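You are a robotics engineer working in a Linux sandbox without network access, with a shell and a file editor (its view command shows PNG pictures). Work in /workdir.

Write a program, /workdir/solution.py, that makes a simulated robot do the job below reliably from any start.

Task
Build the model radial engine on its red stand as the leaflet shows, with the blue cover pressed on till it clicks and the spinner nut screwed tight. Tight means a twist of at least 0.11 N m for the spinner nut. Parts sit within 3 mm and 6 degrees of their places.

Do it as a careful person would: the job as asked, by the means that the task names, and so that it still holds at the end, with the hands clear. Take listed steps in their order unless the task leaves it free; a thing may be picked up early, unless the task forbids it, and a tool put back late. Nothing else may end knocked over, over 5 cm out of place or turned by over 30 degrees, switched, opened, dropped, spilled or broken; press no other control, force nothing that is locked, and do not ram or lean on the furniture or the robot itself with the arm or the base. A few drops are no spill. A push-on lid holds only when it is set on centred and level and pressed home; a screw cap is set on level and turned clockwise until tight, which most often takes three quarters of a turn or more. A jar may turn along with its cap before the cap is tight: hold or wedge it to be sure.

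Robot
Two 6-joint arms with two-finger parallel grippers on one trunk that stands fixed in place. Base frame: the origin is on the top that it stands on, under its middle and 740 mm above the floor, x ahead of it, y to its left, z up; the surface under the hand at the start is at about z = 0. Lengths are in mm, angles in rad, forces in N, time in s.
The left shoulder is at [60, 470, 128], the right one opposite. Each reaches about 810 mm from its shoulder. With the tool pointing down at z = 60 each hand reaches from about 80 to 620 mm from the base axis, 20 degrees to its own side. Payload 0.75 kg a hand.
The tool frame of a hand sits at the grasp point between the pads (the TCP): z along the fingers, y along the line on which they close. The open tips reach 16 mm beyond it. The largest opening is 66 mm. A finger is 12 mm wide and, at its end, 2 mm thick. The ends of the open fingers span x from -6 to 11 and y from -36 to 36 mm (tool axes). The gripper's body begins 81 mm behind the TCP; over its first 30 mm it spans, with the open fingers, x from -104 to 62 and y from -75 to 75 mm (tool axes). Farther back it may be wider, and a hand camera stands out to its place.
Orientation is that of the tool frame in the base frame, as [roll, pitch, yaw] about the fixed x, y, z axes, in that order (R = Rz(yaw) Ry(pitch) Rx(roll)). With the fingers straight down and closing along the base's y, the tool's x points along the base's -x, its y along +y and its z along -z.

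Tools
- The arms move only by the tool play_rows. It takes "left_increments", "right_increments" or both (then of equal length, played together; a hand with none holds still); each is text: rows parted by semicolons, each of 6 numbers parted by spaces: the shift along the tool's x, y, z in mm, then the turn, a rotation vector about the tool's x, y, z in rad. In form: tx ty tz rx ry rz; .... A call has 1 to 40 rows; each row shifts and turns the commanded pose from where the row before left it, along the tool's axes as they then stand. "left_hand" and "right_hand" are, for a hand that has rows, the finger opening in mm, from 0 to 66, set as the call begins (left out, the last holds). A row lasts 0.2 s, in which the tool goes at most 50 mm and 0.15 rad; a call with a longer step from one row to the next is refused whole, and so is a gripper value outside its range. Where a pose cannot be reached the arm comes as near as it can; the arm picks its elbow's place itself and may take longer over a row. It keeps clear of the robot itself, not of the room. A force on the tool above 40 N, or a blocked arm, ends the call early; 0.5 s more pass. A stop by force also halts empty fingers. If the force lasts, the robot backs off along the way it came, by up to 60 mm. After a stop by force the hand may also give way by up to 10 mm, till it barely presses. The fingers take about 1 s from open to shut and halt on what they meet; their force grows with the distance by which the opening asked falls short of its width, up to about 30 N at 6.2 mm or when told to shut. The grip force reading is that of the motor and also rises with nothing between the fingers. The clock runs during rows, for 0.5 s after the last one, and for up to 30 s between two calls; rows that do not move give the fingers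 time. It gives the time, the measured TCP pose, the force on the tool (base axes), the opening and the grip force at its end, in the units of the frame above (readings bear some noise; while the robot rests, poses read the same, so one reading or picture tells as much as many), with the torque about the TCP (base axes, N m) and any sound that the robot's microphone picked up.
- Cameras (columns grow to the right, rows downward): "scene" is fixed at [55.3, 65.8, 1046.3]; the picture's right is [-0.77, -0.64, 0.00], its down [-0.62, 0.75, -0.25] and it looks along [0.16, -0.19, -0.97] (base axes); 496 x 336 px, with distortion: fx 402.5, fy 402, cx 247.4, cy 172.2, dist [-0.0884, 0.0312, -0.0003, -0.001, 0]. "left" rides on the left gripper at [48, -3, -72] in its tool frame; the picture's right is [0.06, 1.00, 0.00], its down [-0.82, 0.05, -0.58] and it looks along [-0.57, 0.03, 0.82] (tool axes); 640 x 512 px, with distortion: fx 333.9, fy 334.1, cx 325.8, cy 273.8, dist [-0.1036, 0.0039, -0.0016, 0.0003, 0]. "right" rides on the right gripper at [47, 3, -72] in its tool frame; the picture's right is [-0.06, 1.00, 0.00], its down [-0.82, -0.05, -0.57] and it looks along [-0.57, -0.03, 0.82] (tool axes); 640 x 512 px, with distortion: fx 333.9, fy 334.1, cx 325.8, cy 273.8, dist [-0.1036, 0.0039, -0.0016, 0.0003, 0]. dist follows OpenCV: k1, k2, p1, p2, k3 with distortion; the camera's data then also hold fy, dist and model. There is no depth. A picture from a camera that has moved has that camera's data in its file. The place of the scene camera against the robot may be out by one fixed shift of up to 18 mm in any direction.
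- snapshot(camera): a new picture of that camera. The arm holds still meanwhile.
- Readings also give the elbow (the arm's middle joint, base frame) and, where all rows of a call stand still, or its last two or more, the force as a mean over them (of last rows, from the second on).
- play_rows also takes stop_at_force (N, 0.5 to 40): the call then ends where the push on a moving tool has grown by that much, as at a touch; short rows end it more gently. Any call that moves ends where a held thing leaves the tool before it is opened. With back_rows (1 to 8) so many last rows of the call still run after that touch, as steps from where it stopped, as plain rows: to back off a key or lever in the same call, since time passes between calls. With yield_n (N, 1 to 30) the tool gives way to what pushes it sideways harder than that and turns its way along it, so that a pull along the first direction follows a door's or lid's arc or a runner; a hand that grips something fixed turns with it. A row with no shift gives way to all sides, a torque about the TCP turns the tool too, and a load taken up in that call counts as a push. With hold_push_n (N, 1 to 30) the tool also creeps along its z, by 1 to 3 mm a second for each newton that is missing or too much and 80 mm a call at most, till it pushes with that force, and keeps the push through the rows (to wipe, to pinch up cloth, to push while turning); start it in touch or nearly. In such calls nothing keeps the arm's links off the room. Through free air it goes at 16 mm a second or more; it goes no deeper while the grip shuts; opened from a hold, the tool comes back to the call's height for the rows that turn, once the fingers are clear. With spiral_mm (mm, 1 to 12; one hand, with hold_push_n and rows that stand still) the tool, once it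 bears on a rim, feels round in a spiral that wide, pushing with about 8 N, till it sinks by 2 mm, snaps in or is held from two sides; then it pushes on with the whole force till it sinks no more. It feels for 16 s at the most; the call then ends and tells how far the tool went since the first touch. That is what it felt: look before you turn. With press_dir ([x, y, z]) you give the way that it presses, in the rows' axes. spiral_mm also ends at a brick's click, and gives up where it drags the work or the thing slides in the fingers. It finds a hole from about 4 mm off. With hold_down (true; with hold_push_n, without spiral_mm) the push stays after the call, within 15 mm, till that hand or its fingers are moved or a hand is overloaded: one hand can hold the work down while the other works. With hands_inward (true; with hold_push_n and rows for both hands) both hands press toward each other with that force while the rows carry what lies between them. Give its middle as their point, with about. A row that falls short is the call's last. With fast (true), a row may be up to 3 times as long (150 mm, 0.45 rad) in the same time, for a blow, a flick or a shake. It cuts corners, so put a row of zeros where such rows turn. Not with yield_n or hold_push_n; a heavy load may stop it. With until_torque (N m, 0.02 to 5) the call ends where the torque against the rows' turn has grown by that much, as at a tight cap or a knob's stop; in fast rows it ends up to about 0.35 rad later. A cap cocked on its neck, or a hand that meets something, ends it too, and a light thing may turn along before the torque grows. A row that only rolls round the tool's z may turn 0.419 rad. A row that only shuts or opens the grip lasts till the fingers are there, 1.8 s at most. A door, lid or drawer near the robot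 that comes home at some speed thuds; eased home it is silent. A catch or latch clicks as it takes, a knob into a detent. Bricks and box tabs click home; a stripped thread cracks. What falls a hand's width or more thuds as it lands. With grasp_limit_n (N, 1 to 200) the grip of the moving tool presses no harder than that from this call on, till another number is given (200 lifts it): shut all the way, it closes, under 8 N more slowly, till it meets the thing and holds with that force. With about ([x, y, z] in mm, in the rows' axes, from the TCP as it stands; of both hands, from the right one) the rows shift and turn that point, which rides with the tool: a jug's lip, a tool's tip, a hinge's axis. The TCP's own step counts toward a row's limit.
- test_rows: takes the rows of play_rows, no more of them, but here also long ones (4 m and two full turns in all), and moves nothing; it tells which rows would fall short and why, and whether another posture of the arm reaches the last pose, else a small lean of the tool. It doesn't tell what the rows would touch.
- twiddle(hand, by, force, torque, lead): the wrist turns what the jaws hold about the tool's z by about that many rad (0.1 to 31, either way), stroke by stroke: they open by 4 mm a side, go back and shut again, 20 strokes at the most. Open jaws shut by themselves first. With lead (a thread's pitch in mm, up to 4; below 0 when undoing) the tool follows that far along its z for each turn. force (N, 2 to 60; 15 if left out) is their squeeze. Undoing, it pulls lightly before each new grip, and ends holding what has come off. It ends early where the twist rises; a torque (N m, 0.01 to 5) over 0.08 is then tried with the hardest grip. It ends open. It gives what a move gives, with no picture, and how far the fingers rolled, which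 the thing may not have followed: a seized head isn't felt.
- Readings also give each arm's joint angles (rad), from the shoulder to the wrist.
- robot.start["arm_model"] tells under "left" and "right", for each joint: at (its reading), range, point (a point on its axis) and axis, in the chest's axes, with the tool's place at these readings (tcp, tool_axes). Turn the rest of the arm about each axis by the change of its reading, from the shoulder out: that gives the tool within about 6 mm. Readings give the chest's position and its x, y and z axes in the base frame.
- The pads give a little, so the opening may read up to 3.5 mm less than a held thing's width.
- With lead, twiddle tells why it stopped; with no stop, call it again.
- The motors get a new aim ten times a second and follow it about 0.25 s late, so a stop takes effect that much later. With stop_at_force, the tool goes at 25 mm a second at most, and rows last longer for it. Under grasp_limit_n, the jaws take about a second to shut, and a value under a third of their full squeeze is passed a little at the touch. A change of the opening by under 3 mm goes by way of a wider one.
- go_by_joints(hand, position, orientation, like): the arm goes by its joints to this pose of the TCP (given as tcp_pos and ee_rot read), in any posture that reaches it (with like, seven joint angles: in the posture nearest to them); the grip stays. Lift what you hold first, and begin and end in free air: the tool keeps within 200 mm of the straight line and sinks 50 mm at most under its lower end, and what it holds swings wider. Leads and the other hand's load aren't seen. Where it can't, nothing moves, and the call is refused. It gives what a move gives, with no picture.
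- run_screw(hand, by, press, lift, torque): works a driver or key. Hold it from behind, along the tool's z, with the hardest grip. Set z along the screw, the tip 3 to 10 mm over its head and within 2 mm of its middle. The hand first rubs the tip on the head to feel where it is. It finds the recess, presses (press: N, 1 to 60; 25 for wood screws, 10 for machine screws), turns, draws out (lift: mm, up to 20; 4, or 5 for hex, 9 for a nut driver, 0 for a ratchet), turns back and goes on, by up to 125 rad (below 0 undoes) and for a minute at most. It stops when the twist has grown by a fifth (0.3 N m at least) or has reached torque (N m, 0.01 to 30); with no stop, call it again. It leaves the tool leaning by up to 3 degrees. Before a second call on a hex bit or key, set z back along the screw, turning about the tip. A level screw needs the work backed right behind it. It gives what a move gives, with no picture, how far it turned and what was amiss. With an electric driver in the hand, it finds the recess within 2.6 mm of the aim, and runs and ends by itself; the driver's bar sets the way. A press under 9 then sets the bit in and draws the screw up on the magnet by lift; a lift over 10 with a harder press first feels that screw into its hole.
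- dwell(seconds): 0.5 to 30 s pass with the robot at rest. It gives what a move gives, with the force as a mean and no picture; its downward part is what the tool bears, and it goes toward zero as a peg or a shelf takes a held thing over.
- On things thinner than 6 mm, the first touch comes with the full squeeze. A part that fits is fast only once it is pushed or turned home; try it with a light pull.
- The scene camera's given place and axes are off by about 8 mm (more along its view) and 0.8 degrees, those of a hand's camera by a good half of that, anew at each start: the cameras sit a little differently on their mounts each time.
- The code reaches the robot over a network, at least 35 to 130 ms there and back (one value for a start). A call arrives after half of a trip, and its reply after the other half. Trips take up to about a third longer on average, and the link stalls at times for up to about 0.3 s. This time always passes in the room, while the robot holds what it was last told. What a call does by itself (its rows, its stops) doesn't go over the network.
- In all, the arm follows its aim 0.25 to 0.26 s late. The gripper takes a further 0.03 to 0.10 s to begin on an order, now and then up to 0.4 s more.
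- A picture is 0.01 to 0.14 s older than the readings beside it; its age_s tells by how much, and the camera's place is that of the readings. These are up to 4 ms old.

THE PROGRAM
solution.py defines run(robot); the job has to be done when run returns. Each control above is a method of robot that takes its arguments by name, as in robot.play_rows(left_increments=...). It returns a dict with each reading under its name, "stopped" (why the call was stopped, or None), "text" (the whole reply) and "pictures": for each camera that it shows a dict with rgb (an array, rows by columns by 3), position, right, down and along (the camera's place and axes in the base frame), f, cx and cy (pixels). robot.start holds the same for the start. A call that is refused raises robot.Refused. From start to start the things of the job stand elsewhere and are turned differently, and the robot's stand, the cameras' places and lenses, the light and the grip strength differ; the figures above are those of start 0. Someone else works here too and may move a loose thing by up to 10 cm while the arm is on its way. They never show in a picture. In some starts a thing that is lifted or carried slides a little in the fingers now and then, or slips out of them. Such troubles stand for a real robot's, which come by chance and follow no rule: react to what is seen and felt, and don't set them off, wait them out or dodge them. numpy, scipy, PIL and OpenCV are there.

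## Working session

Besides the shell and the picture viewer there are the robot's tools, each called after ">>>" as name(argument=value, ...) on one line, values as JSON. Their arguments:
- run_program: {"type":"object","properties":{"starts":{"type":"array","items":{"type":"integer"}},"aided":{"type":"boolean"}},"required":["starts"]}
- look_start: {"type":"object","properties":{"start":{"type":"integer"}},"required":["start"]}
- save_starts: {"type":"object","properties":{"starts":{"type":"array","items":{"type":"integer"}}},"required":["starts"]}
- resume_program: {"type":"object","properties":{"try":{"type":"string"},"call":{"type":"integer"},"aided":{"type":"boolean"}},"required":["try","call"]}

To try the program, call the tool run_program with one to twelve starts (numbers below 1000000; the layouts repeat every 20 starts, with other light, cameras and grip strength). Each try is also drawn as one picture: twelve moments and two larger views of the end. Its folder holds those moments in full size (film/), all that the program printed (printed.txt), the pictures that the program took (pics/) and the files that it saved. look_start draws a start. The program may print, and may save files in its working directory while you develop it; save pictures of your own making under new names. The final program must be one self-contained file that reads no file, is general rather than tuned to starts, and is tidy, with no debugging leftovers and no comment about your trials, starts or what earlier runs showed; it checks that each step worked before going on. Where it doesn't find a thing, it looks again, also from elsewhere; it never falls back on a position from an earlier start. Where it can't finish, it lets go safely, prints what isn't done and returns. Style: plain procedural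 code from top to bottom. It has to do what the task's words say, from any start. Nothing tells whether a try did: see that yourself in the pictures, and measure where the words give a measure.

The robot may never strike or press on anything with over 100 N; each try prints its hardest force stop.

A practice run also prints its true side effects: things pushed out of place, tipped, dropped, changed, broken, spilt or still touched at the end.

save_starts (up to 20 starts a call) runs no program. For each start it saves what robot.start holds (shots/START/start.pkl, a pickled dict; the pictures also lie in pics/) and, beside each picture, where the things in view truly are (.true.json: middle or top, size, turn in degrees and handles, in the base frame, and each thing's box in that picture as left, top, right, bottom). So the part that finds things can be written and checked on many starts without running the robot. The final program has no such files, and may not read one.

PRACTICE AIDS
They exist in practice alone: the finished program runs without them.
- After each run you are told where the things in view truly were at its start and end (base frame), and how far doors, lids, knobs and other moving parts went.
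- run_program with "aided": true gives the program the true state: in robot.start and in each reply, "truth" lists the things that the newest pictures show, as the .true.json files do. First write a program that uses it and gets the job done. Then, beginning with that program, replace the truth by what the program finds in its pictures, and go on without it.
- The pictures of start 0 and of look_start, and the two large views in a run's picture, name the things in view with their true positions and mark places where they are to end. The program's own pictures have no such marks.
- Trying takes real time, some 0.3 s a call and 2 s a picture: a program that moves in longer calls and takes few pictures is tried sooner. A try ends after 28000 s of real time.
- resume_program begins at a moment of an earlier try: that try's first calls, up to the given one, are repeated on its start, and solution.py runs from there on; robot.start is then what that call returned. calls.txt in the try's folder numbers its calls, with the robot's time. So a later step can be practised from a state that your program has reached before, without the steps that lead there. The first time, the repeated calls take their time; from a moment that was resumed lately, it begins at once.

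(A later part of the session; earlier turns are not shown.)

>>> run_program(starts=[172,173,174,175,176,177,178,179,160,162,163,164], aided=true)

```text
start 172: the program ran to its end; ended at 1133 s after 700 calls; force stops 0; side effects: none; picture: runs/032_start172/film.png
truly, at the start (base frame, mm): exhaust ring middle [401.0, -196.0, 23.0], turned -90.0 degrees; finned cylinder middle [437.0, 237.0, 25.0], turned -90.0 degrees; finned cylinder middle [279.0, 208.0, 25.0], turned 162.0 degrees; finned cylinder middle [204.0, 139.0, 25.0], turned 31.0 degrees; finned cylinder middle [432.0, 125.0, 25.0], turned 97.0 degrees; finned cylinder middle [203.0, 277.0, 25.0], turned -70.0 degrees; finned cylinder middle [153.0, 70.0, 12.0], turned 61.0 degrees; finned cylinder middle [351.0, 152.0, 25.0], turned 130.0 degrees; ignition ring middle [289.0, -232.0, 23.0], turned -90.0 degrees; gear housing middle [340.0, -297.0, 9.0], turned 130.0 degrees; wooden propeller middle [427.0, 319.0, 6.0], turned -5.0 degrees; hub spacer middle [223.0, -128.0, 22.0], turned -90.0 degrees; blue cover middle [154.0, -273.0, 10.0], turned -69.0 degrees; spinner nut middle [223.0, -184.0, 30.0], turned -90.0 degrees; crankcase middle [373.0, 0.0, 73.0], turned -90.0 degrees; engine project board middle [335.0, 0.0, 13.0], turned -90.0 degrees
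truly, at the end (base frame, mm): exhaust ring middle [373.0, 0.0, 38.0], turned 32.0 degrees; finned cylinder middle [361.0, -52.0, 59.0], turned -103.0 degrees; finned cylinder middle [362.0, 52.0, 59.0], turned 103.0 degrees; finned cylinder middle [406.0, -42.0, 59.0], turned -52.0 degrees; finned cylinder middle [407.0, 41.0, 59.0], turned 51.0 degrees; finned cylinder middle [427.0, -1.0, 59.0], turned 0.0 degrees; finned cylinder middle [325.0, -23.0, 59.0], turned -155.0 degrees; finned cylinder middle [325.0, 23.0, 59.0], turned 154.0 degrees; ignition ring middle [373.0, 0.0, 78.0], turned -139.0 degrees; gear housing middle [373.0, 0.0, 96.0], turned -109.0 degrees; wooden propeller middle [373.0, 0.0, 113.0], turned 90.0 degrees; hub spacer middle [373.0, 0.0, 123.0], turned 30.0 degrees; blue cover middle [373.0, 0.0, 77.0], turned 63.0 degrees; spinner nut middle [373.0, 0.0, 139.0], turned 40.0 degrees; red tape gun middle [369.0, -556.0, 29.0], turned 10.0 degrees; address label middle [360.0, -740.0, 75.0], turned -90.0 degrees
Trying again: no hand can take the gear housing as it lies
The engine is built.

start 173: the program ran to its end; ended at 1014 s after 638 calls; force stops 0; side effects: none; picture: runs/032_start173/film.png
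truly, at the start (base frame, mm): exhaust ring middle [401.0, -246.0, 23.0], turned -90.0 degrees; finned cylinder middle [326.0, 166.0, 25.0], turned -174.0 degrees; finned cylinder middle [157.0, 51.0, 14.0], turned -49.0 degrees; finned cylinder middle [169.0, 126.0, 14.0], turned -10.0 degrees; finned cylinder middle [359.0, 278.0, 14.0], turned 34.0 degrees; finned cylinder middle [237.0, 245.0, 20.0], turned 129.0 degrees; finned cylinder middle [486.0, 250.0, 14.0], turned -178.0 degrees; finned cylinder middle [240.0, 50.0, 25.0], turned 123.0 degrees; ignition ring middle [289.0, -282.0, 23.0], turned -90.0 degrees; gear housing middle [231.0, -109.0, 20.0], turned 113.0 degrees; wooden propeller middle [165.0, -183.0, 6.0], turned 97.0 degrees; hub spacer middle [223.0, -178.0, 22.0], turned -90.0 degrees; blue cover middle [371.0, 96.0, 23.0], turned -76.0 degrees; spinner nut middle [223.0, -234.0, 30.0], turned -90.0 degrees; crankcase middle [373.0, -50.0, 73.0], turned -90.0 degrees; engine project board middle [335.0, -50.0, 13.0], turned -90.0 degrees
truly, at the end (base frame, mm): exhaust ring middle [373.0, -50.0, 38.0], turned 32.0 degrees; finned cylinder middle [407.0, -9.0, 59.0], turned 51.0 degrees; finned cylinder middle [427.0, -51.0, 59.0], turned 0.0 degrees; finned cylinder middle [361.0, -103.0, 59.0], turned -103.0 degrees; finned cylinder middle [325.0, -27.0, 59.0], turned 154.0 degrees; finned cylinder middle [325.0, -73.0, 59.0], turned -155.0 degrees; finned cylinder middle [362.0, 2.0, 59.0], turned 102.0 degrees; finned cylinder middle [406.0, -92.0, 59.0], turned -52.0 degrees; ignition ring middle [374.0, -51.0, 78.0], turned -176.0 degrees; gear housing middle [373.0, -50.0, 96.0], turned -135.0 degrees; wooden propeller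 middle [373.0, -51.0, 113.0], turned 90.0 degrees; hub spacer middle [373.0, -51.0, 123.0], turned -71.0 degrees; blue cover middle [373.0, -50.0, 77.0], turned 56.0 degrees; spinner nut middle [373.0, -50.0, 139.0], turned -168.0 degrees; red tape gun middle [369.0, -606.0, 29.0], turned 10.0 degrees; address label middle [360.0, -790.0, 75.0], turned -90.0 degrees
The engine is built.

start 174: the program ran to its end; ended at 1059 s after 652 calls; force stops 0; side effects: none; picture: runs/032_start174/film.png
truly, at the start (base frame, mm): exhaust ring middle [351.0, -246.0, 23.0], turned -90.0 degrees; finned cylinder middle [272.0, 180.0, 25.0], turned 120.0 degrees; finned cylinder middle [413.0, 130.0, 25.0], turned 112.0 degrees; finned cylinder middle [451.0, 216.0, 14.0], turned 92.0 degrees; finned cylinder middle [118.0, 150.0, 14.0], turned 113.0 degrees; finned cylinder middle [396.0, 275.0, 14.0], turned 97.0 degrees; finned cylinder middle [290.0, 269.0, 14.0], turned 11.0 degrees; finned cylinder middle [398.0, 65.0, 25.0], turned -172.0 degrees; ignition ring middle [239.0, -282.0, 23.0], turned -90.0 degrees; gear housing middle [122.0, -244.0, 9.0], turned 54.0 degrees; wooden propeller middle [181.0, -2.0, 24.0], turned -90.0 degrees; hub spacer middle [173.0, -178.0, 22.0], turned -90.0 degrees; blue cover middle [287.0, -374.0, 10.0], turned -119.0 degrees; spinner nut middle [173.0, -234.0, 30.0], turned -90.0 degrees; crankcase middle [323.0, -50.0, 73.0], turned -90.0 degrees; engine project board middle [285.0, -50.0, 13.0], turned -90.0 degrees
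truly, at the end (base frame, mm): exhaust ring middle [323.0, -50.0, 38.0], turned 32.0 degrees; finned cylinder middle [275.0, -73.0, 59.0], turned -155.0 degrees; finned cylinder middle [312.0, 2.0, 59.0], turned 103.0 degrees; finned cylinder middle [275.0, -26.0, 59.0], turned 154.0 degrees; finned cylinder middle [356.0, -92.0, 59.0], turned -52.0 degrees; finned cylinder middle [311.0, -102.0, 59.0], turned -103.0 degrees; finned cylinder middle [377.0, -50.0, 59.0], turned 0.0 degrees; finned cylinder middle [357.0, -8.0, 59.0], turned 51.0 degrees; ignition ring middle [323.0, -50.0, 78.0], turned 10.0 degrees; gear housing middle [323.0, -50.0, 96.0], turned -9.0 degrees; wooden propeller middle [323.0, -50.0, 113.0], turned -90.0 degrees; hub spacer middle [323.0, -50.0, 123.0], turned 34.0 degrees; blue cover middle [323.0, -50.0, 77.0], turned -85.0 degrees; spinner nut middle [323.0, -50.0, 139.0], turned -146.0 degrees; red tape gun middle [319.0, -606.0, 29.0], turned 10.0 degrees; address label middle [310.0, -790.0, 75.0], turned -90.0 degrees
Trying again: the finned cylinder is not where it was
The engine is built.

start 175: the program ran to its end; ended at 1107 s after 697 calls; force stops 0; side effects: none; picture: runs/032_start175/film.png
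truly, at the start (base frame, mm): exhaust ring middle [401.0, -146.0, 23.0], turned -90.0 degrees; finned cylinder middle [238.0, 346.0, 18.0], turned 61.0 degrees; finned cylinder middle [487.0, 352.0, 14.0], turned -156.0 degrees; finned cylinder middle [171.0, 79.0, 14.0], turned -64.0 degrees; finned cylinder middle [358.0, 368.0, 14.0], turned -161.0 degrees; finned cylinder middle [330.0, 155.0, 25.0], turned 156.0 degrees; finned cylinder middle [171.0, 165.0, 14.0], turned -109.0 degrees; finned cylinder middle [193.0, 347.0, 20.0], turned 112.0 degrees; ignition ring middle [289.0, -182.0, 23.0], turned -90.0 degrees; gear housing middle [186.0, -247.0, 9.0], turned -4.0 degrees; wooden propeller middle [231.0, 98.0, 24.0], turned -90.0 degrees; hub spacer middle [223.0, -78.0, 22.0], turned -90.0 degrees; blue cover middle [293.0, -86.0, 28.0], turned -90.0 degrees; spinner nut middle [223.0, -134.0, 30.0], turned -90.0 degrees; crankcase middle [373.0, 50.0, 73.0], turned -90.0 degrees; engine project board middle [335.0, 50.0, 13.0], turned -90.0 degrees
truly, at the end (base frame, mm): exhaust ring middle [373.0, 50.0, 38.0], turned 87.0 degrees; finned cylinder middle [325.0, 27.0, 59.0], turned -155.0 degrees; finned cylinder middle [407.0, 91.0, 59.0], turned 51.0 degrees; finned cylinder middle [406.0, 8.0, 59.0], turned -52.0 degrees; finned cylinder middle [362.0, 102.0, 59.0], turned 103.0 degrees; finned cylinder middle [427.0, 50.0, 59.0], turned 0.0 degrees; finned cylinder middle [361.0, -2.0, 59.0], turned -103.0 degrees; finned cylinder middle [325.0, 73.0, 59.0], turned 154.0 degrees; ignition ring middle [373.0, 50.0, 78.0], turned -89.0 degrees; gear housing middle [373.0, 50.0, 96.0], turned -152.0 degrees; wooden propeller middle [373.0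, 50.0, 113.0], turned -90.0 degrees; hub spacer middle [373.0, 50.0, 123.0], turned -117.0 degrees; blue cover middle [373.0, 50.0, 77.0], turned -122.0 degrees; spinner nut middle [373.0, 50.0, 139.0], turned -155.0 degrees; red tape gun middle [369.0, -506.0, 29.0], turned 10.0 degrees; address label middle [360.0, -690.0, 75.0], turned -90.0 degrees
The engine is built.

start 176: the program ran to its end; ended at 1131 s after 708 calls; force stops 0; side effects: none; picture: runs/032_start176/film.png
truly, at the start (base frame, mm): exhaust ring middle [401.0, -246.0, 23.0], turned -90.0 degrees; finned cylinder middle [386.0, 264.0, 14.0], turned -34.0 degrees; finned cylinder middle [405.0, 126.0, 27.0], turned -145.0 degrees; finned cylinder middle [242.0, 194.0, 25.0], turned -2.0 degrees; finned cylinder middle [155.0, 127.0, 12.0], turned 33.0 degrees; finned cylinder middle [240.0, 259.0, 14.0], turned 27.0 degrees; finned cylinder middle [472.0, 258.0, 14.0], turned -20.0 degrees; finned cylinder middle [159.0, 7.0, 14.0], turned 107.0 degrees; ignition ring middle [289.0, -282.0, 23.0], turned -90.0 degrees; gear housing middle [155.0, -206.0, 9.0], turned 68.0 degrees; wooden propeller middle [231.0, -2.0, 24.0], turned -90.0 degrees; hub spacer middle [223.0, -178.0, 22.0], turned -90.0 degrees; blue cover middle [293.0, -186.0, 28.0], turned -90.0 degrees; spinner nut middle [223.0, -234.0, 30.0], turned -90.0 degrees; crankcase middle [373.0, -50.0, 73.0], turned -90.0 degrees; engine project board middle [335.0, -50.0, 13.0], turned -90.0 degrees
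truly, at the end (base frame, mm): exhaust ring middle [373.0, -50.0, 38.0], turned 35.0 degrees; finned cylinder middle [407.0, -92.0, 59.0], turned -52.0 degrees; finned cylinder middle [325.0, -26.0, 59.0], turned 154.0 degrees; finned cylinder middle [362.0, 3.0, 59.0], turned 103.0 degrees; finned cylinder middle [325.0, -73.0, 59.0], turned -155.0 degrees; finned cylinder middle [407.0, -8.0, 59.0], turned 51.0 degrees; finned cylinder middle [361.0, -102.0, 59.0], turned -103.0 degrees; finned cylinder middle [427.0, -50.0, 59.0], turned 0.0 degrees; ignition ring middle [373.0, -49.0, 78.0], turned 65.0 degrees; gear housing middle [374.0, -50.0, 96.0], turned 94.0 degrees; wooden propeller middle [373.0, -49.0, 113.0], turned 90.0 degrees; hub spacer middle [373.0, -49.0, 123.0], turned -46.0 degrees; blue cover middle [373.0, -50.0, 77.0], turned -85.0 degrees; spinner nut middle [373.0, -50.0, 139.0], turned -113.0 degrees; red tape gun middle [369.0, -606.0, 29.0], turned 10.0 degrees; address label middle [360.0, -790.0, 75.0], turned -90.0 degrees
Trying again: the finned cylinder is not where it was
The engine is built.

start 177: the program ran to its end; ended at 1091 s after 672 calls; force stops 0; side effects: none; picture: runs/032_start177/film.png
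truly, at the start (base frame, mm): exhaust ring middle [401.0, -246.0, 23.0], turned -90.0 degrees; finned cylinder middle [357.0, 283.0, 14.0], turned -107.0 degrees; finned cylinder middle [472.0, 271.0, 14.0], turned -25.0 degrees; finned cylinder middle [342.0, 206.0, 25.0], turned -4.0 degrees; finned cylinder middle [157.0, 211.0, 14.0], turned -33.0 degrees; finned cylinder middle [365.0, 90.0, 25.0], turned 59.0 degrees; finned cylinder middle [416.0, 199.0, 25.0], turned 141.0 degrees; finned cylinder middle [299.0, 102.0, 25.0], turned -90.0 degrees; ignition ring middle [289.0, -282.0, 23.0], turned -90.0 degrees; gear housing middle [133.0, -298.0, 9.0], turned 15.0 degrees; wooden propeller middle [231.0, -2.0, 24.0], turned -90.0 degrees; hub spacer middle [223.0, -178.0, 22.0], turned -90.0 degrees; blue cover middle [322.0, -360.0, 16.0], turned 96.0 degrees; spinner nut middle [223.0, -234.0, 30.0], turned -90.0 degrees; crankcase middle [373.0, -50.0, 73.0], turned -90.0 degrees; engine project board middle [335.0, -50.0, 13.0], turned -90.0 degrees
truly, at the end (base frame, mm): exhaust ring middle [373.0, -50.0, 38.0], turned -80.0 degrees; finned cylinder middle [407.0, -8.0, 59.0], turned 51.0 degrees; finned cylinder middle [361.0, -102.0, 59.0], turned -103.0 degrees; finned cylinder middle [325.0, -26.0, 59.0], turned 154.0 degrees; finned cylinder middle [361.0, 3.0, 59.0], turned 103.0 degrees; finned cylinder middle [427.0, -50.0, 59.0], turned 0.0 degrees; finned cylinder middle [325.0, -73.0, 59.0], turned -154.0 degrees; finned cylinder middle [407.0, -92.0, 59.0], turned -52.0 degrees; ignition ring middle [374.0, -49.0, 78.0], turned -75.0 degrees; gear housing middle [374.0, -49.0, 96.0], turned -106.0 degrees; wooden propeller middle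 [373.0, -50.0, 113.0], turned 90.0 degrees; blue cover middle [373.0, -50.0, 77.0], turned -23.0 degrees; spinner nut middle [373.0, -50.0, 139.0], turned 57.0 degrees; red tape gun middle [369.0, -606.0, 29.0], turned 10.0 degrees; crankcase middle [373.0, -50.0, 73.0], turned -90.0 degrees; address label middle [360.0, -790.0, 75.0], turned -90.0 degrees
The engine is built.

start 178: the program ran to its end; ended at 1302 s after 808 calls; force stops 0; side effects: none; picture: runs/032_start178/film.png
truly, at the start (base frame, mm): exhaust ring middle [351.0, -196.0, 23.0], turned -90.0 degrees; finned cylinder middle [473.0, 274.0, 14.0], turned -115.0 degrees; finned cylinder middle [281.0, 239.0, 25.0], turned -55.0 degrees; finned cylinder middle [181.0, 315.0, 12.0], turned -31.0 degrees; finned cylinder middle [111.0, -19.0, 14.0], turned -99.0 degrees; finned cylinder middle [406.0, 127.0, 25.0], turned -148.0 degrees; finned cylinder middle [370.0, 303.0, 18.0], turned 122.0 degrees; finned cylinder middle [192.0, 132.0, 25.0], turned -82.0 degrees; ignition ring middle [239.0, -232.0, 23.0], turned -90.0 degrees; gear housing middle [91.0, -103.0, 9.0], turned -60.0 degrees; wooden propeller middle [98.0, 169.0, 6.0], turned -88.0 degrees; hub spacer middle [173.0, -128.0, 22.0], turned -90.0 degrees; blue cover middle [159.0, -274.0, 23.0], turned -52.0 degrees; spinner nut middle [173.0, -184.0, 30.0], turned -90.0 degrees; crankcase middle [323.0, 0.0, 73.0], turned -90.0 degrees; engine project board middle [285.0, 0.0, 13.0], turned -90.0 degrees
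truly, at the end (base frame, mm): exhaust ring middle [323.0, 0.0, 38.0], turned -79.0 degrees; finned cylinder middle [311.0, -52.0, 59.0], turned -103.0 degrees; finned cylinder middle [357.0, 42.0, 59.0], turned 51.0 degrees; finned cylinder middle [275.0, 24.0, 59.0], turned 154.0 degrees; finned cylinder middle [275.0, -23.0, 59.0], turned -155.0 degrees; finned cylinder middle [356.0, -42.0, 59.0], turned -52.0 degrees; finned cylinder middle [312.0, 52.0, 59.0], turned 103.0 degrees; finned cylinder middle [377.0, 0.0, 59.0], turned 0.0 degrees; ignition ring middle [323.0, 0.0, 78.0], turned -103.0 degrees; gear housing middle [323.0, 0.0, 96.0], turned -36.0 degrees; wooden propeller middle [323.0, 0.0, 113.0], turned 90.0 degrees; hub spacer middle [323.0, 0.0, 123.0], turned 172.0 degrees; blue cover middle [323.0, 0.0, 77.0], turned 84.0 degrees; spinner nut middle [323.0, 0.0, 139.0], turned 73.0 degrees; red tape gun middle [319.0, -556.0, 29.0], turned 10.0 degrees; address label middle [310.0, -740.0, 75.0], turned -90.0 degrees
Trying again: the finned cylinder is not where it was
Trying again: the fingers did not get round the finned cylinder
Trying again: the finned cylinder has slid too far in the fingers
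The engine is built.

start 179: the program ran to its end; ended at 1030 s after 634 calls; force stops 0; side effects: none; picture: runs/032_start179/film.png
truly, at the start (base frame, mm): exhaust ring middle [401.0, -146.0, 23.0], turned -90.0 degrees; finned cylinder middle [462.0, 254.0, 25.0], turned 88.0 degrees; finned cylinder middle [269.0, 372.0, 14.0], turned -33.0 degrees; finned cylinder middle [273.0, 275.0, 25.0], turned -149.0 degrees; finned cylinder middle [367.0, 180.0, 25.0], turned 133.0 degrees; finned cylinder middle [144.0, 200.0, 14.0], turned 161.0 degrees; finned cylinder middle [474.0, 358.0, 14.0], turned -57.0 degrees; finned cylinder middle [260.0, 184.0, 25.0], turned -47.0 degrees; ignition ring middle [289.0, -182.0, 23.0], turned -90.0 degrees; gear housing middle [143.0, -144.0, 9.0], turned -71.0 degrees; wooden propeller middle [302.0, -244.0, 6.0], turned -1.0 degrees; hub spacer middle [223.0, -78.0, 22.0], turned -90.0 degrees; blue cover middle [166.0, 26.0, 16.0], turned 20.0 degrees; spinner nut middle [223.0, -134.0, 30.0], turned -90.0 degrees; crankcase middle [373.0, 50.0, 73.0], turned -90.0 degrees; engine project board middle [335.0, 50.0, 13.0], turned -90.0 degrees
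truly, at the end (base frame, mm): exhaust ring middle [373.0, 50.0, 38.0], turned -86.0 degrees; finned cylinder middle [361.0, 102.0, 59.0], turned 103.0 degrees; finned cylinder middle [406.0, 8.0, 59.0], turned -52.0 degrees; finned cylinder middle [361.0, -2.0, 59.0], turned -103.0 degrees; finned cylinder middle [325.0, 27.0, 59.0], turned -155.0 degrees; finned cylinder middle [427.0, 49.0, 59.0], turned 0.0 degrees; finned cylinder middle [325.0, 73.0, 59.0], turned 154.0 degrees; finned cylinder middle [407.0, 91.0, 59.0], turned 51.0 degrees; ignition ring middle [373.0, 50.0, 78.0], turned -104.0 degrees; gear housing middle [373.0, 50.0, 96.0], turned 137.0 degrees; wooden propeller middle [373.0, 50.0, 113.0], turned -90.0 degrees; hub spacer middle [373.0, 50.0, 123.0], turned -19.0 degrees; blue cover middle [373.0, 50.0, 77.0], turned 168.0 degrees; spinner nut middle [373.0, 50.0, 139.0], turned -113.0 degrees; red tape gun middle [369.0, -506.0, 29.0], turned 10.0 degrees; address label middle [360.0, -690.0, 75.0], turned -90.0 degrees
truly, parts that move: brown carton left top flap turns from 90 (shut) to 0 (open) degrees: 0 at the start, 0 to 0 on the way, 0 at the end
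Trying again: the wooden propeller slipped out of the fingers
The engine is built.

start 160: the program ran to its end; ended at 1136 s after 702 calls; force stops 0; side effects: none; picture: runs/032_start160/film.png
truly, at the start (base frame, mm): exhaust ring middle [401.0, -246.0, 23.0], turned -90.0 degrees; finned cylinder middle [384.0, 72.0, 25.0], turned 124.0 degrees; finned cylinder middle [424.0, 163.0, 25.0], turned -12.0 degrees; finned cylinder middle [346.0, 150.0, 25.0], turned 77.0 degrees; finned cylinder middle [173.0, 22.0, 14.0], turned -78.0 degrees; finned cylinder middle [456.0, 100.0, 25.0], turned 46.0 degrees; finned cylinder middle [299.0, 50.0, 25.0], turned -177.0 degrees; finned cylinder middle [166.0, -124.0, 12.0], turned -90.0 degrees; ignition ring middle [289.0, -282.0, 23.0], turned -90.0 degrees; gear housing middle [194.0, -344.0, 15.0], turned 57.0 degrees; wooden propeller middle [185.0, 220.0, 12.0], turned -87.0 degrees; hub spacer middle [223.0, -178.0, 22.0], turned -90.0 degrees; blue cover middle [293.0, -186.0, 28.0], turned -90.0 degrees; spinner nut middle [223.0, -234.0, 30.0], turned -90.0 degrees; crankcase middle [373.0, -50.0, 73.0], turned -90.0 degrees; engine project board middle [335.0, -50.0, 13.0], turned -90.0 degrees
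truly, at the end (base frame, mm): exhaust ring middle [373.0, -50.0, 38.0], turned 88.0 degrees; finned cylinder middle [362.0, 2.0, 59.0], turned 102.0 degrees; finned cylinder middle [361.0, -102.0, 59.0], turned -103.0 degrees; finned cylinder middle [407.0, -9.0, 59.0], turned 51.0 degrees; finned cylinder middle [406.0, -92.0, 59.0], turned -52.0 degrees; finned cylinder middle [325.0, -27.0, 59.0], turned 154.0 degrees; finned cylinder middle [427.0, -51.0, 59.0], turned -1.0 degrees; finned cylinder middle [325.0, -73.0, 59.0], turned -155.0 degrees; ignition ring middle [373.0, -50.0, 78.0], turned -104.0 degrees; gear housing middle [373.0, -51.0, 96.0], turned -140.0 degrees; wooden propeller middle [374.0, -50.0, 113.0], turned 90.0 degrees; hub spacer middle [374.0, -51.0, 123.0], turned 146.0 degrees; blue cover middle [373.0, -50.0, 77.0], turned 133.0 degrees; spinner nut middle [373.0, -50.0, 139.0], turned 176.0 degrees; red tape gun middle [369.0, -606.0, 29.0], turned 10.0 degrees; address label middle [360.0, -790.0, 75.0], turned -90.0 degrees
Trying again: the finned cylinder is not where it was
The engine is built.

start 162: the program ran to its end; ended at 1020 s after 638 calls; force stops 0; side effects: none; picture: runs/032_start162/film.png
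truly, at the start (base frame, mm): exhaust ring middle [401.0, -146.0, 23.0], turned -90.0 degrees; finned cylinder middle [185.0, 297.0, 21.0], turned -148.0 degrees; finned cylinder middle [361.0, 196.0, 25.0], turned -97.0 degrees; finned cylinder middle [156.0, 56.0, 14.0], turned 105.0 degrees; finned cylinder middle [153.0, 148.0, 14.0], turned -90.0 degrees; finned cylinder middle [498.0, 351.0, 14.0], turned -63.0 degrees; finned cylinder middle [255.0, 376.0, 14.0], turned -26.0 degrees; finned cylinder middle [396.0, 317.0, 25.0], turned -88.0 degrees; ignition ring middle [289.0, -182.0, 23.0], turned -90.0 degrees; gear housing middle [167.0, -45.0, 9.0], turned 172.0 degrees; wooden propeller middle [231.0, 98.0, 24.0], turned -90.0 degrees; hub spacer middle [223.0, -78.0, 22.0], turned -90.0 degrees; blue cover middle [192.0, -260.0, 16.0], turned -96.0 degrees; spinner nut middle [223.0, -134.0, 30.0], turned -90.0 degrees; crankcase middle [373.0, 50.0, 73.0], turned -90.0 degrees; engine project board middle [335.0, 50.0, 13.0], turned -90.0 degrees
truly, at the end (base frame, mm): exhaust ring middle [373.0, 50.0, 38.0], turned 93.0 degrees; finned cylinder middle [325.0, 73.0, 59.0], turned 154.0 degrees; finned cylinder middle [361.0, 102.0, 59.0], turned 103.0 degrees; finned cylinder middle [406.0, 8.0, 59.0], turned -52.0 degrees; finned cylinder middle [427.0, 49.0, 59.0], turned 0.0 degrees; finned cylinder middle [325.0, 27.0, 59.0], turned -154.0 degrees; finned cylinder middle [407.0, 91.0, 59.0], turned 51.0 degrees; finned cylinder middle [361.0, -2.0, 59.0], turned -103.0 degrees; ignition ring middle [374.0, 50.0, 78.0], turned 80.0 degrees; gear housing middle [373.0, 50.0, 96.0], turned -127.0 degrees; wooden propeller middle [373.0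, 49.0, 113.0], turned -90.0 degrees; hub spacer middle [373.0, 49.0, 123.0], turned -125.0 degrees; blue cover middle [373.0, 50.0, 77.0], turned 76.0 degrees; spinner nut middle [373.0, 50.0, 139.0], turned -133.0 degrees; red tape gun middle [369.0, -506.0, 29.0], turned 10.0 degrees; address label middle [360.0, -690.0, 75.0], turned -90.0 degrees
The engine is built.

start 163: the program ran to its end; ended at 1019 s after 661 calls; force stops 0; side effects: none; picture: runs/032_start163/film.png
truly, at the start (base frame, mm): exhaust ring middle [401.0, -196.0, 23.0], turned -90.0 degrees; finned cylinder middle [435.0, 140.0, 25.0], turned -15.0 degrees; finned cylinder middle [458.0, 333.0, 14.0], turned -87.0 degrees; finned cylinder middle [378.0, 246.0, 26.0], turned -134.0 degrees; finned cylinder middle [509.0, 267.0, 14.0], turned 12.0 degrees; finned cylinder middle [177.0, -31.0, 14.0], turned -100.0 degrees; finned cylinder middle [308.0, 168.0, 27.0], turned -35.0 degrees; finned cylinder middle [259.0, 310.0, 14.0], turned -123.0 degrees; ignition ring middle [289.0, -232.0, 23.0], turned -90.0 degrees; gear housing middle [161.0, -203.0, 9.0], turned 51.0 degrees; wooden propeller middle [188.0, 165.0, 13.0], turned -91.0 degrees; hub spacer middle [223.0, -128.0, 22.0], turned -90.0 degrees; blue cover middle [293.0, -136.0, 28.0], turned -90.0 degrees; spinner nut middle [223.0, -184.0, 30.0], turned -90.0 degrees; crankcase middle [373.0, 0.0, 73.0], turned -90.0 degrees; engine project board middle [335.0, 0.0, 13.0], turned -90.0 degrees
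truly, at the end (base frame, mm): exhaust ring middle [373.0, 0.0, 38.0], turned 28.0 degrees; finned cylinder middle [406.0, -42.0, 59.0], turned -52.0 degrees; finned cylinder middle [407.0, 41.0, 59.0], turned 51.0 degrees; finned cylinder middle [325.0, 23.0, 59.0], turned 154.0 degrees; finned cylinder middle [361.0, -52.0, 59.0], turned -103.0 degrees; finned cylinder middle [325.0, -23.0, 59.0], turned -155.0 degrees; finned cylinder middle [427.0, -1.0, 59.0], turned 0.0 degrees; finned cylinder middle [362.0, 52.0, 59.0], turned 103.0 degrees; ignition ring middle [373.0, 0.0, 78.0], turned -84.0 degrees; gear housing middle [373.0, 0.0, 96.0], turned 160.0 degrees; wooden propeller middle [374.0, 0.0, 113.0], turned 90.0 degrees; hub spacer middle [373.0, 0.0, 123.0], turned 21.0 degrees; blue cover middle [373.0, 0.0, 77.0], turned -92.0 degrees; spinner nut middle [373.0, 0.0, 139.0], turned 13.0 degrees; red tape gun middle [369.0, -556.0, 29.0], turned 10.0 degrees; address label middle [360.0, -740.0, 75.0], turned -90.0 degrees
The engine is built.

start 164: the program ran to its end; ended at 1428 s after 870 calls; force stops 0; side effects: none; picture: runs/032_start164/film.png
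truly, at the start (base frame, mm): exhaust ring middle [351.0, -246.0, 23.0], turned -90.0 degrees; finned cylinder middle [415.0, 181.0, 25.0], turned -115.0 degrees; finned cylinder middle [385.0, 276.0, 14.0], turned 87.0 degrees; finned cylinder middle [320.0, 180.0, 25.0], turned -84.0 degrees; finned cylinder middle [171.0, -107.0, 25.0], turned 158.0 degrees; finned cylinder middle [292.0, 113.0, 25.0], turned 165.0 degrees; finned cylinder middle [321.0, 274.0, 14.0], turned -161.0 degrees; finned cylinder middle [476.0, 211.0, 14.0], turned -93.0 degrees; ignition ring middle [239.0, -282.0, 23.0], turned -90.0 degrees; gear housing middle [99.0, -112.0, 9.0], turned 99.0 degrees; wooden propeller middle [135.0, 74.0, 12.0], turned -90.0 degrees; hub spacer middle [173.0, -178.0, 22.0], turned -90.0 degrees; blue cover middle [243.0, -186.0, 28.0], turned -90.0 degrees; spinner nut middle [173.0, -234.0, 30.0], turned -90.0 degrees; crankcase middle [323.0, -50.0, 73.0], turned -90.0 degrees; engine project board middle [285.0, -50.0, 13.0], turned -90.0 degrees
truly, at the end (base frame, mm): exhaust ring middle [324.0, -51.0, 38.0], turned 87.0 degrees; finned cylinder middle [276.0, -27.0, 59.0], turned 154.0 degrees; finned cylinder middle [357.0, -93.0, 59.0], turned -52.0 degrees; finned cylinder middle [358.0, -10.0, 59.0], turned 51.0 degrees; finned cylinder middle [378.0, -51.0, 59.0], turned -1.0 degrees; finned cylinder middle [313.0, 2.0, 59.0], turned 102.0 degrees; finned cylinder middle [275.0, -74.0, 59.0], turned -155.0 degrees; finned cylinder middle [312.0, -103.0, 59.0], turned -104.0 degrees; ignition ring middle [324.0, -50.0, 78.0], turned 50.0 degrees; gear housing middle [324.0, -51.0, 96.0], turned -135.0 degrees; wooden propeller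 middle [324.0, -51.0, 113.0], turned -90.0 degrees; hub spacer middle [324.0, -51.0, 123.0], turned 165.0 degrees; blue cover middle [324.0, -51.0, 77.0], turned -132.0 degrees; spinner nut middle [324.0, -51.0, 139.0], turned 92.0 degrees; red tape gun middle [319.0, -606.0, 29.0], turned 10.0 degrees; address label middle [310.0, -790.0, 75.0], turned -90.0 degrees
Trying again: the finned cylinder has slid too far in the fingers
Trying again: the finned cylinder is not where it was
Trying again: the finned cylinder is not where it was
The engine is built.
```

```bash
cd /workdir; cat build.sh; wc -l src/*; ls runs | tail -15
```

```text
#!/bin/bash
# build.sh main.py ... -> debug build with those files; build.sh final -> clean build
cd /workdir/src
if [ "$1" = final ]; then cat [0-9]*.py | grep -v '# DBG' > ../solution.py
else cat [0-9]*.py dbg.py "$@" > ../solution.py; fi
python3 -m py_compile ../solution.py && wc -l ../solution.py
   165 src/10_math.py
   183 src/15_shapes.py
   217 src/20_motion.py
   132 src/25_world.py
   182 src/30_camera.py
   102 src/40_fit.py
   217 src/50_find.py
   192 src/55_survey.py
   231 src/60_plan.py
   324 src/70_handle.py
   163 src/75_nut.py
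    35 src/80_start.py
    37 src/90_run.py
    78 src/dbg.py
  2258 total
031_start157
031_start158
031_start159
032_start160
032_start162
032_start163
032_start164
032_start172
032_start173
032_start174
032_start175
032_start176
032_start177
032_start178
032_start179
```

```bash
cd /workdir; cat /tmp/sum.py; python3 /tmp/sum.py 032 | head -120
```

```text
import sys,glob,re
for d in sorted(glob.glob('/workdir/runs/%s_*'%sys.argv[1])):
    L=open(d+'/dbg.txt').read().splitlines()
    out=[]
    for l in L:
        m=re.match(r'\[(\d+) +\d+\] *(.*)',l)
        if not m: out.append(l[:150]); continue
        t=m[2]
        if t.startswith(('TROUBLE','GIVEN','STUCK','REFUSED','CLEARING','WIDE')) or (t.startswith('reply') and "{'heard': 'snap'}" not in t):
            t=t.replace('TROUBLE the ','!').replace('finned ','').replace('reply play_rows ','R:')
            out.append('%s:%s'%(m[1],t[:75] if not t.startswith('WIDE') else 'WIDE'))
    tw=[float(re.search(r'twist (-?[\d.]+)',l)[1]) for l in L if '  twist' in l][-5:]
    print(d.split('start')[1],L[-1][:24],'slid',sum('SLID' in l for l in L),'parks',sum('MOVE' in l and ' park ' in l for l in L),'tw',tw and sorted(tw)[2],'|',' | '.join(out))
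160 [702 1136] END cpu 111 slid 3 parks 3 tw 0.18 | 250:!cylinder is not where it was 
162 [638 1020] END cpu 106 slid 0 parks 0 tw 0.29 | 65:WIDE | 70:WIDE
163 [661 1019] END cpu 112 slid 1 parks 1 tw 0.13 | 64:WIDE | 70:WIDE | 76:WIDE | 164:WIDE
164 [870 1428] END cpu 151 slid 6 parks 3 tw 0.18 | 68:WIDE | 73:WIDE | 161:WIDE | 185:STUCK [-1.33  1.84  7.94] | 189:STUCK [-0.84  1.19  7.45] | 191:!cylinder has slid too far in the fingers  | 201:!cylinder is not where it was  | 426:!cylinder is not where it was 
172 [700 1133] END cpu 113 slid 1 parks 1 tw 0.16 | 66:WIDE | 72:WIDE | 407:TROUBLE no hand can take the gear housing as it lies 
173 [638 1014] END cpu 107 slid 1 parks 0 tw 0.18 | 
174 [652 1059] END cpu 116 slid 0 parks 1 tw 0.16 | 69:WIDE | 180:!cylinder is not where it was 
175 [697 1107] END cpu 112 slid 4 parks 2 tw 0.16 | 63:WIDE | 67:WIDE
176 [708 1131] END cpu 118 slid 4 parks 3 tw 0.17 | 65:WIDE | 70:WIDE | 273:!cylinder is not where it was 
177 [672 1091] END cpu 112 slid 1 parks 2 tw 0.16 | 61:WIDE | 66:WIDE | 106:STUCK [-1.21  0.79  4.  ] | 110:STUCK [-1.19  0.81  4.1 ] | 112:WIDE | 114:STUCK [-0.8   1.    4.21]
178 [807 1302] END cpu 133 slid 8 parks 6 tw 0.18 | 63:WIDE | 68:WIDE | 229:!cylinder is not where it was  | 243:R:None {'left hand out of reach, approached as far as the arm can': "row 2  | 243:REFUSED go_by_joints was refused: it found no way there; nothing moved | 244:R:None {'left hand out of reach, approached as far as the arm can': "row 1  | 244:!fingers did not get round the cylinder  | 347:!cylinder has slid too far in the fingers 
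179 [634 1030] END cpu 109 slid 1 parks 1 tw 0.15 | 73:WIDE | 402:R:stopped in row 8 (right hand): the held thing left the tool; the commande | 402:!wooden propeller slipped out of the fingers 
```

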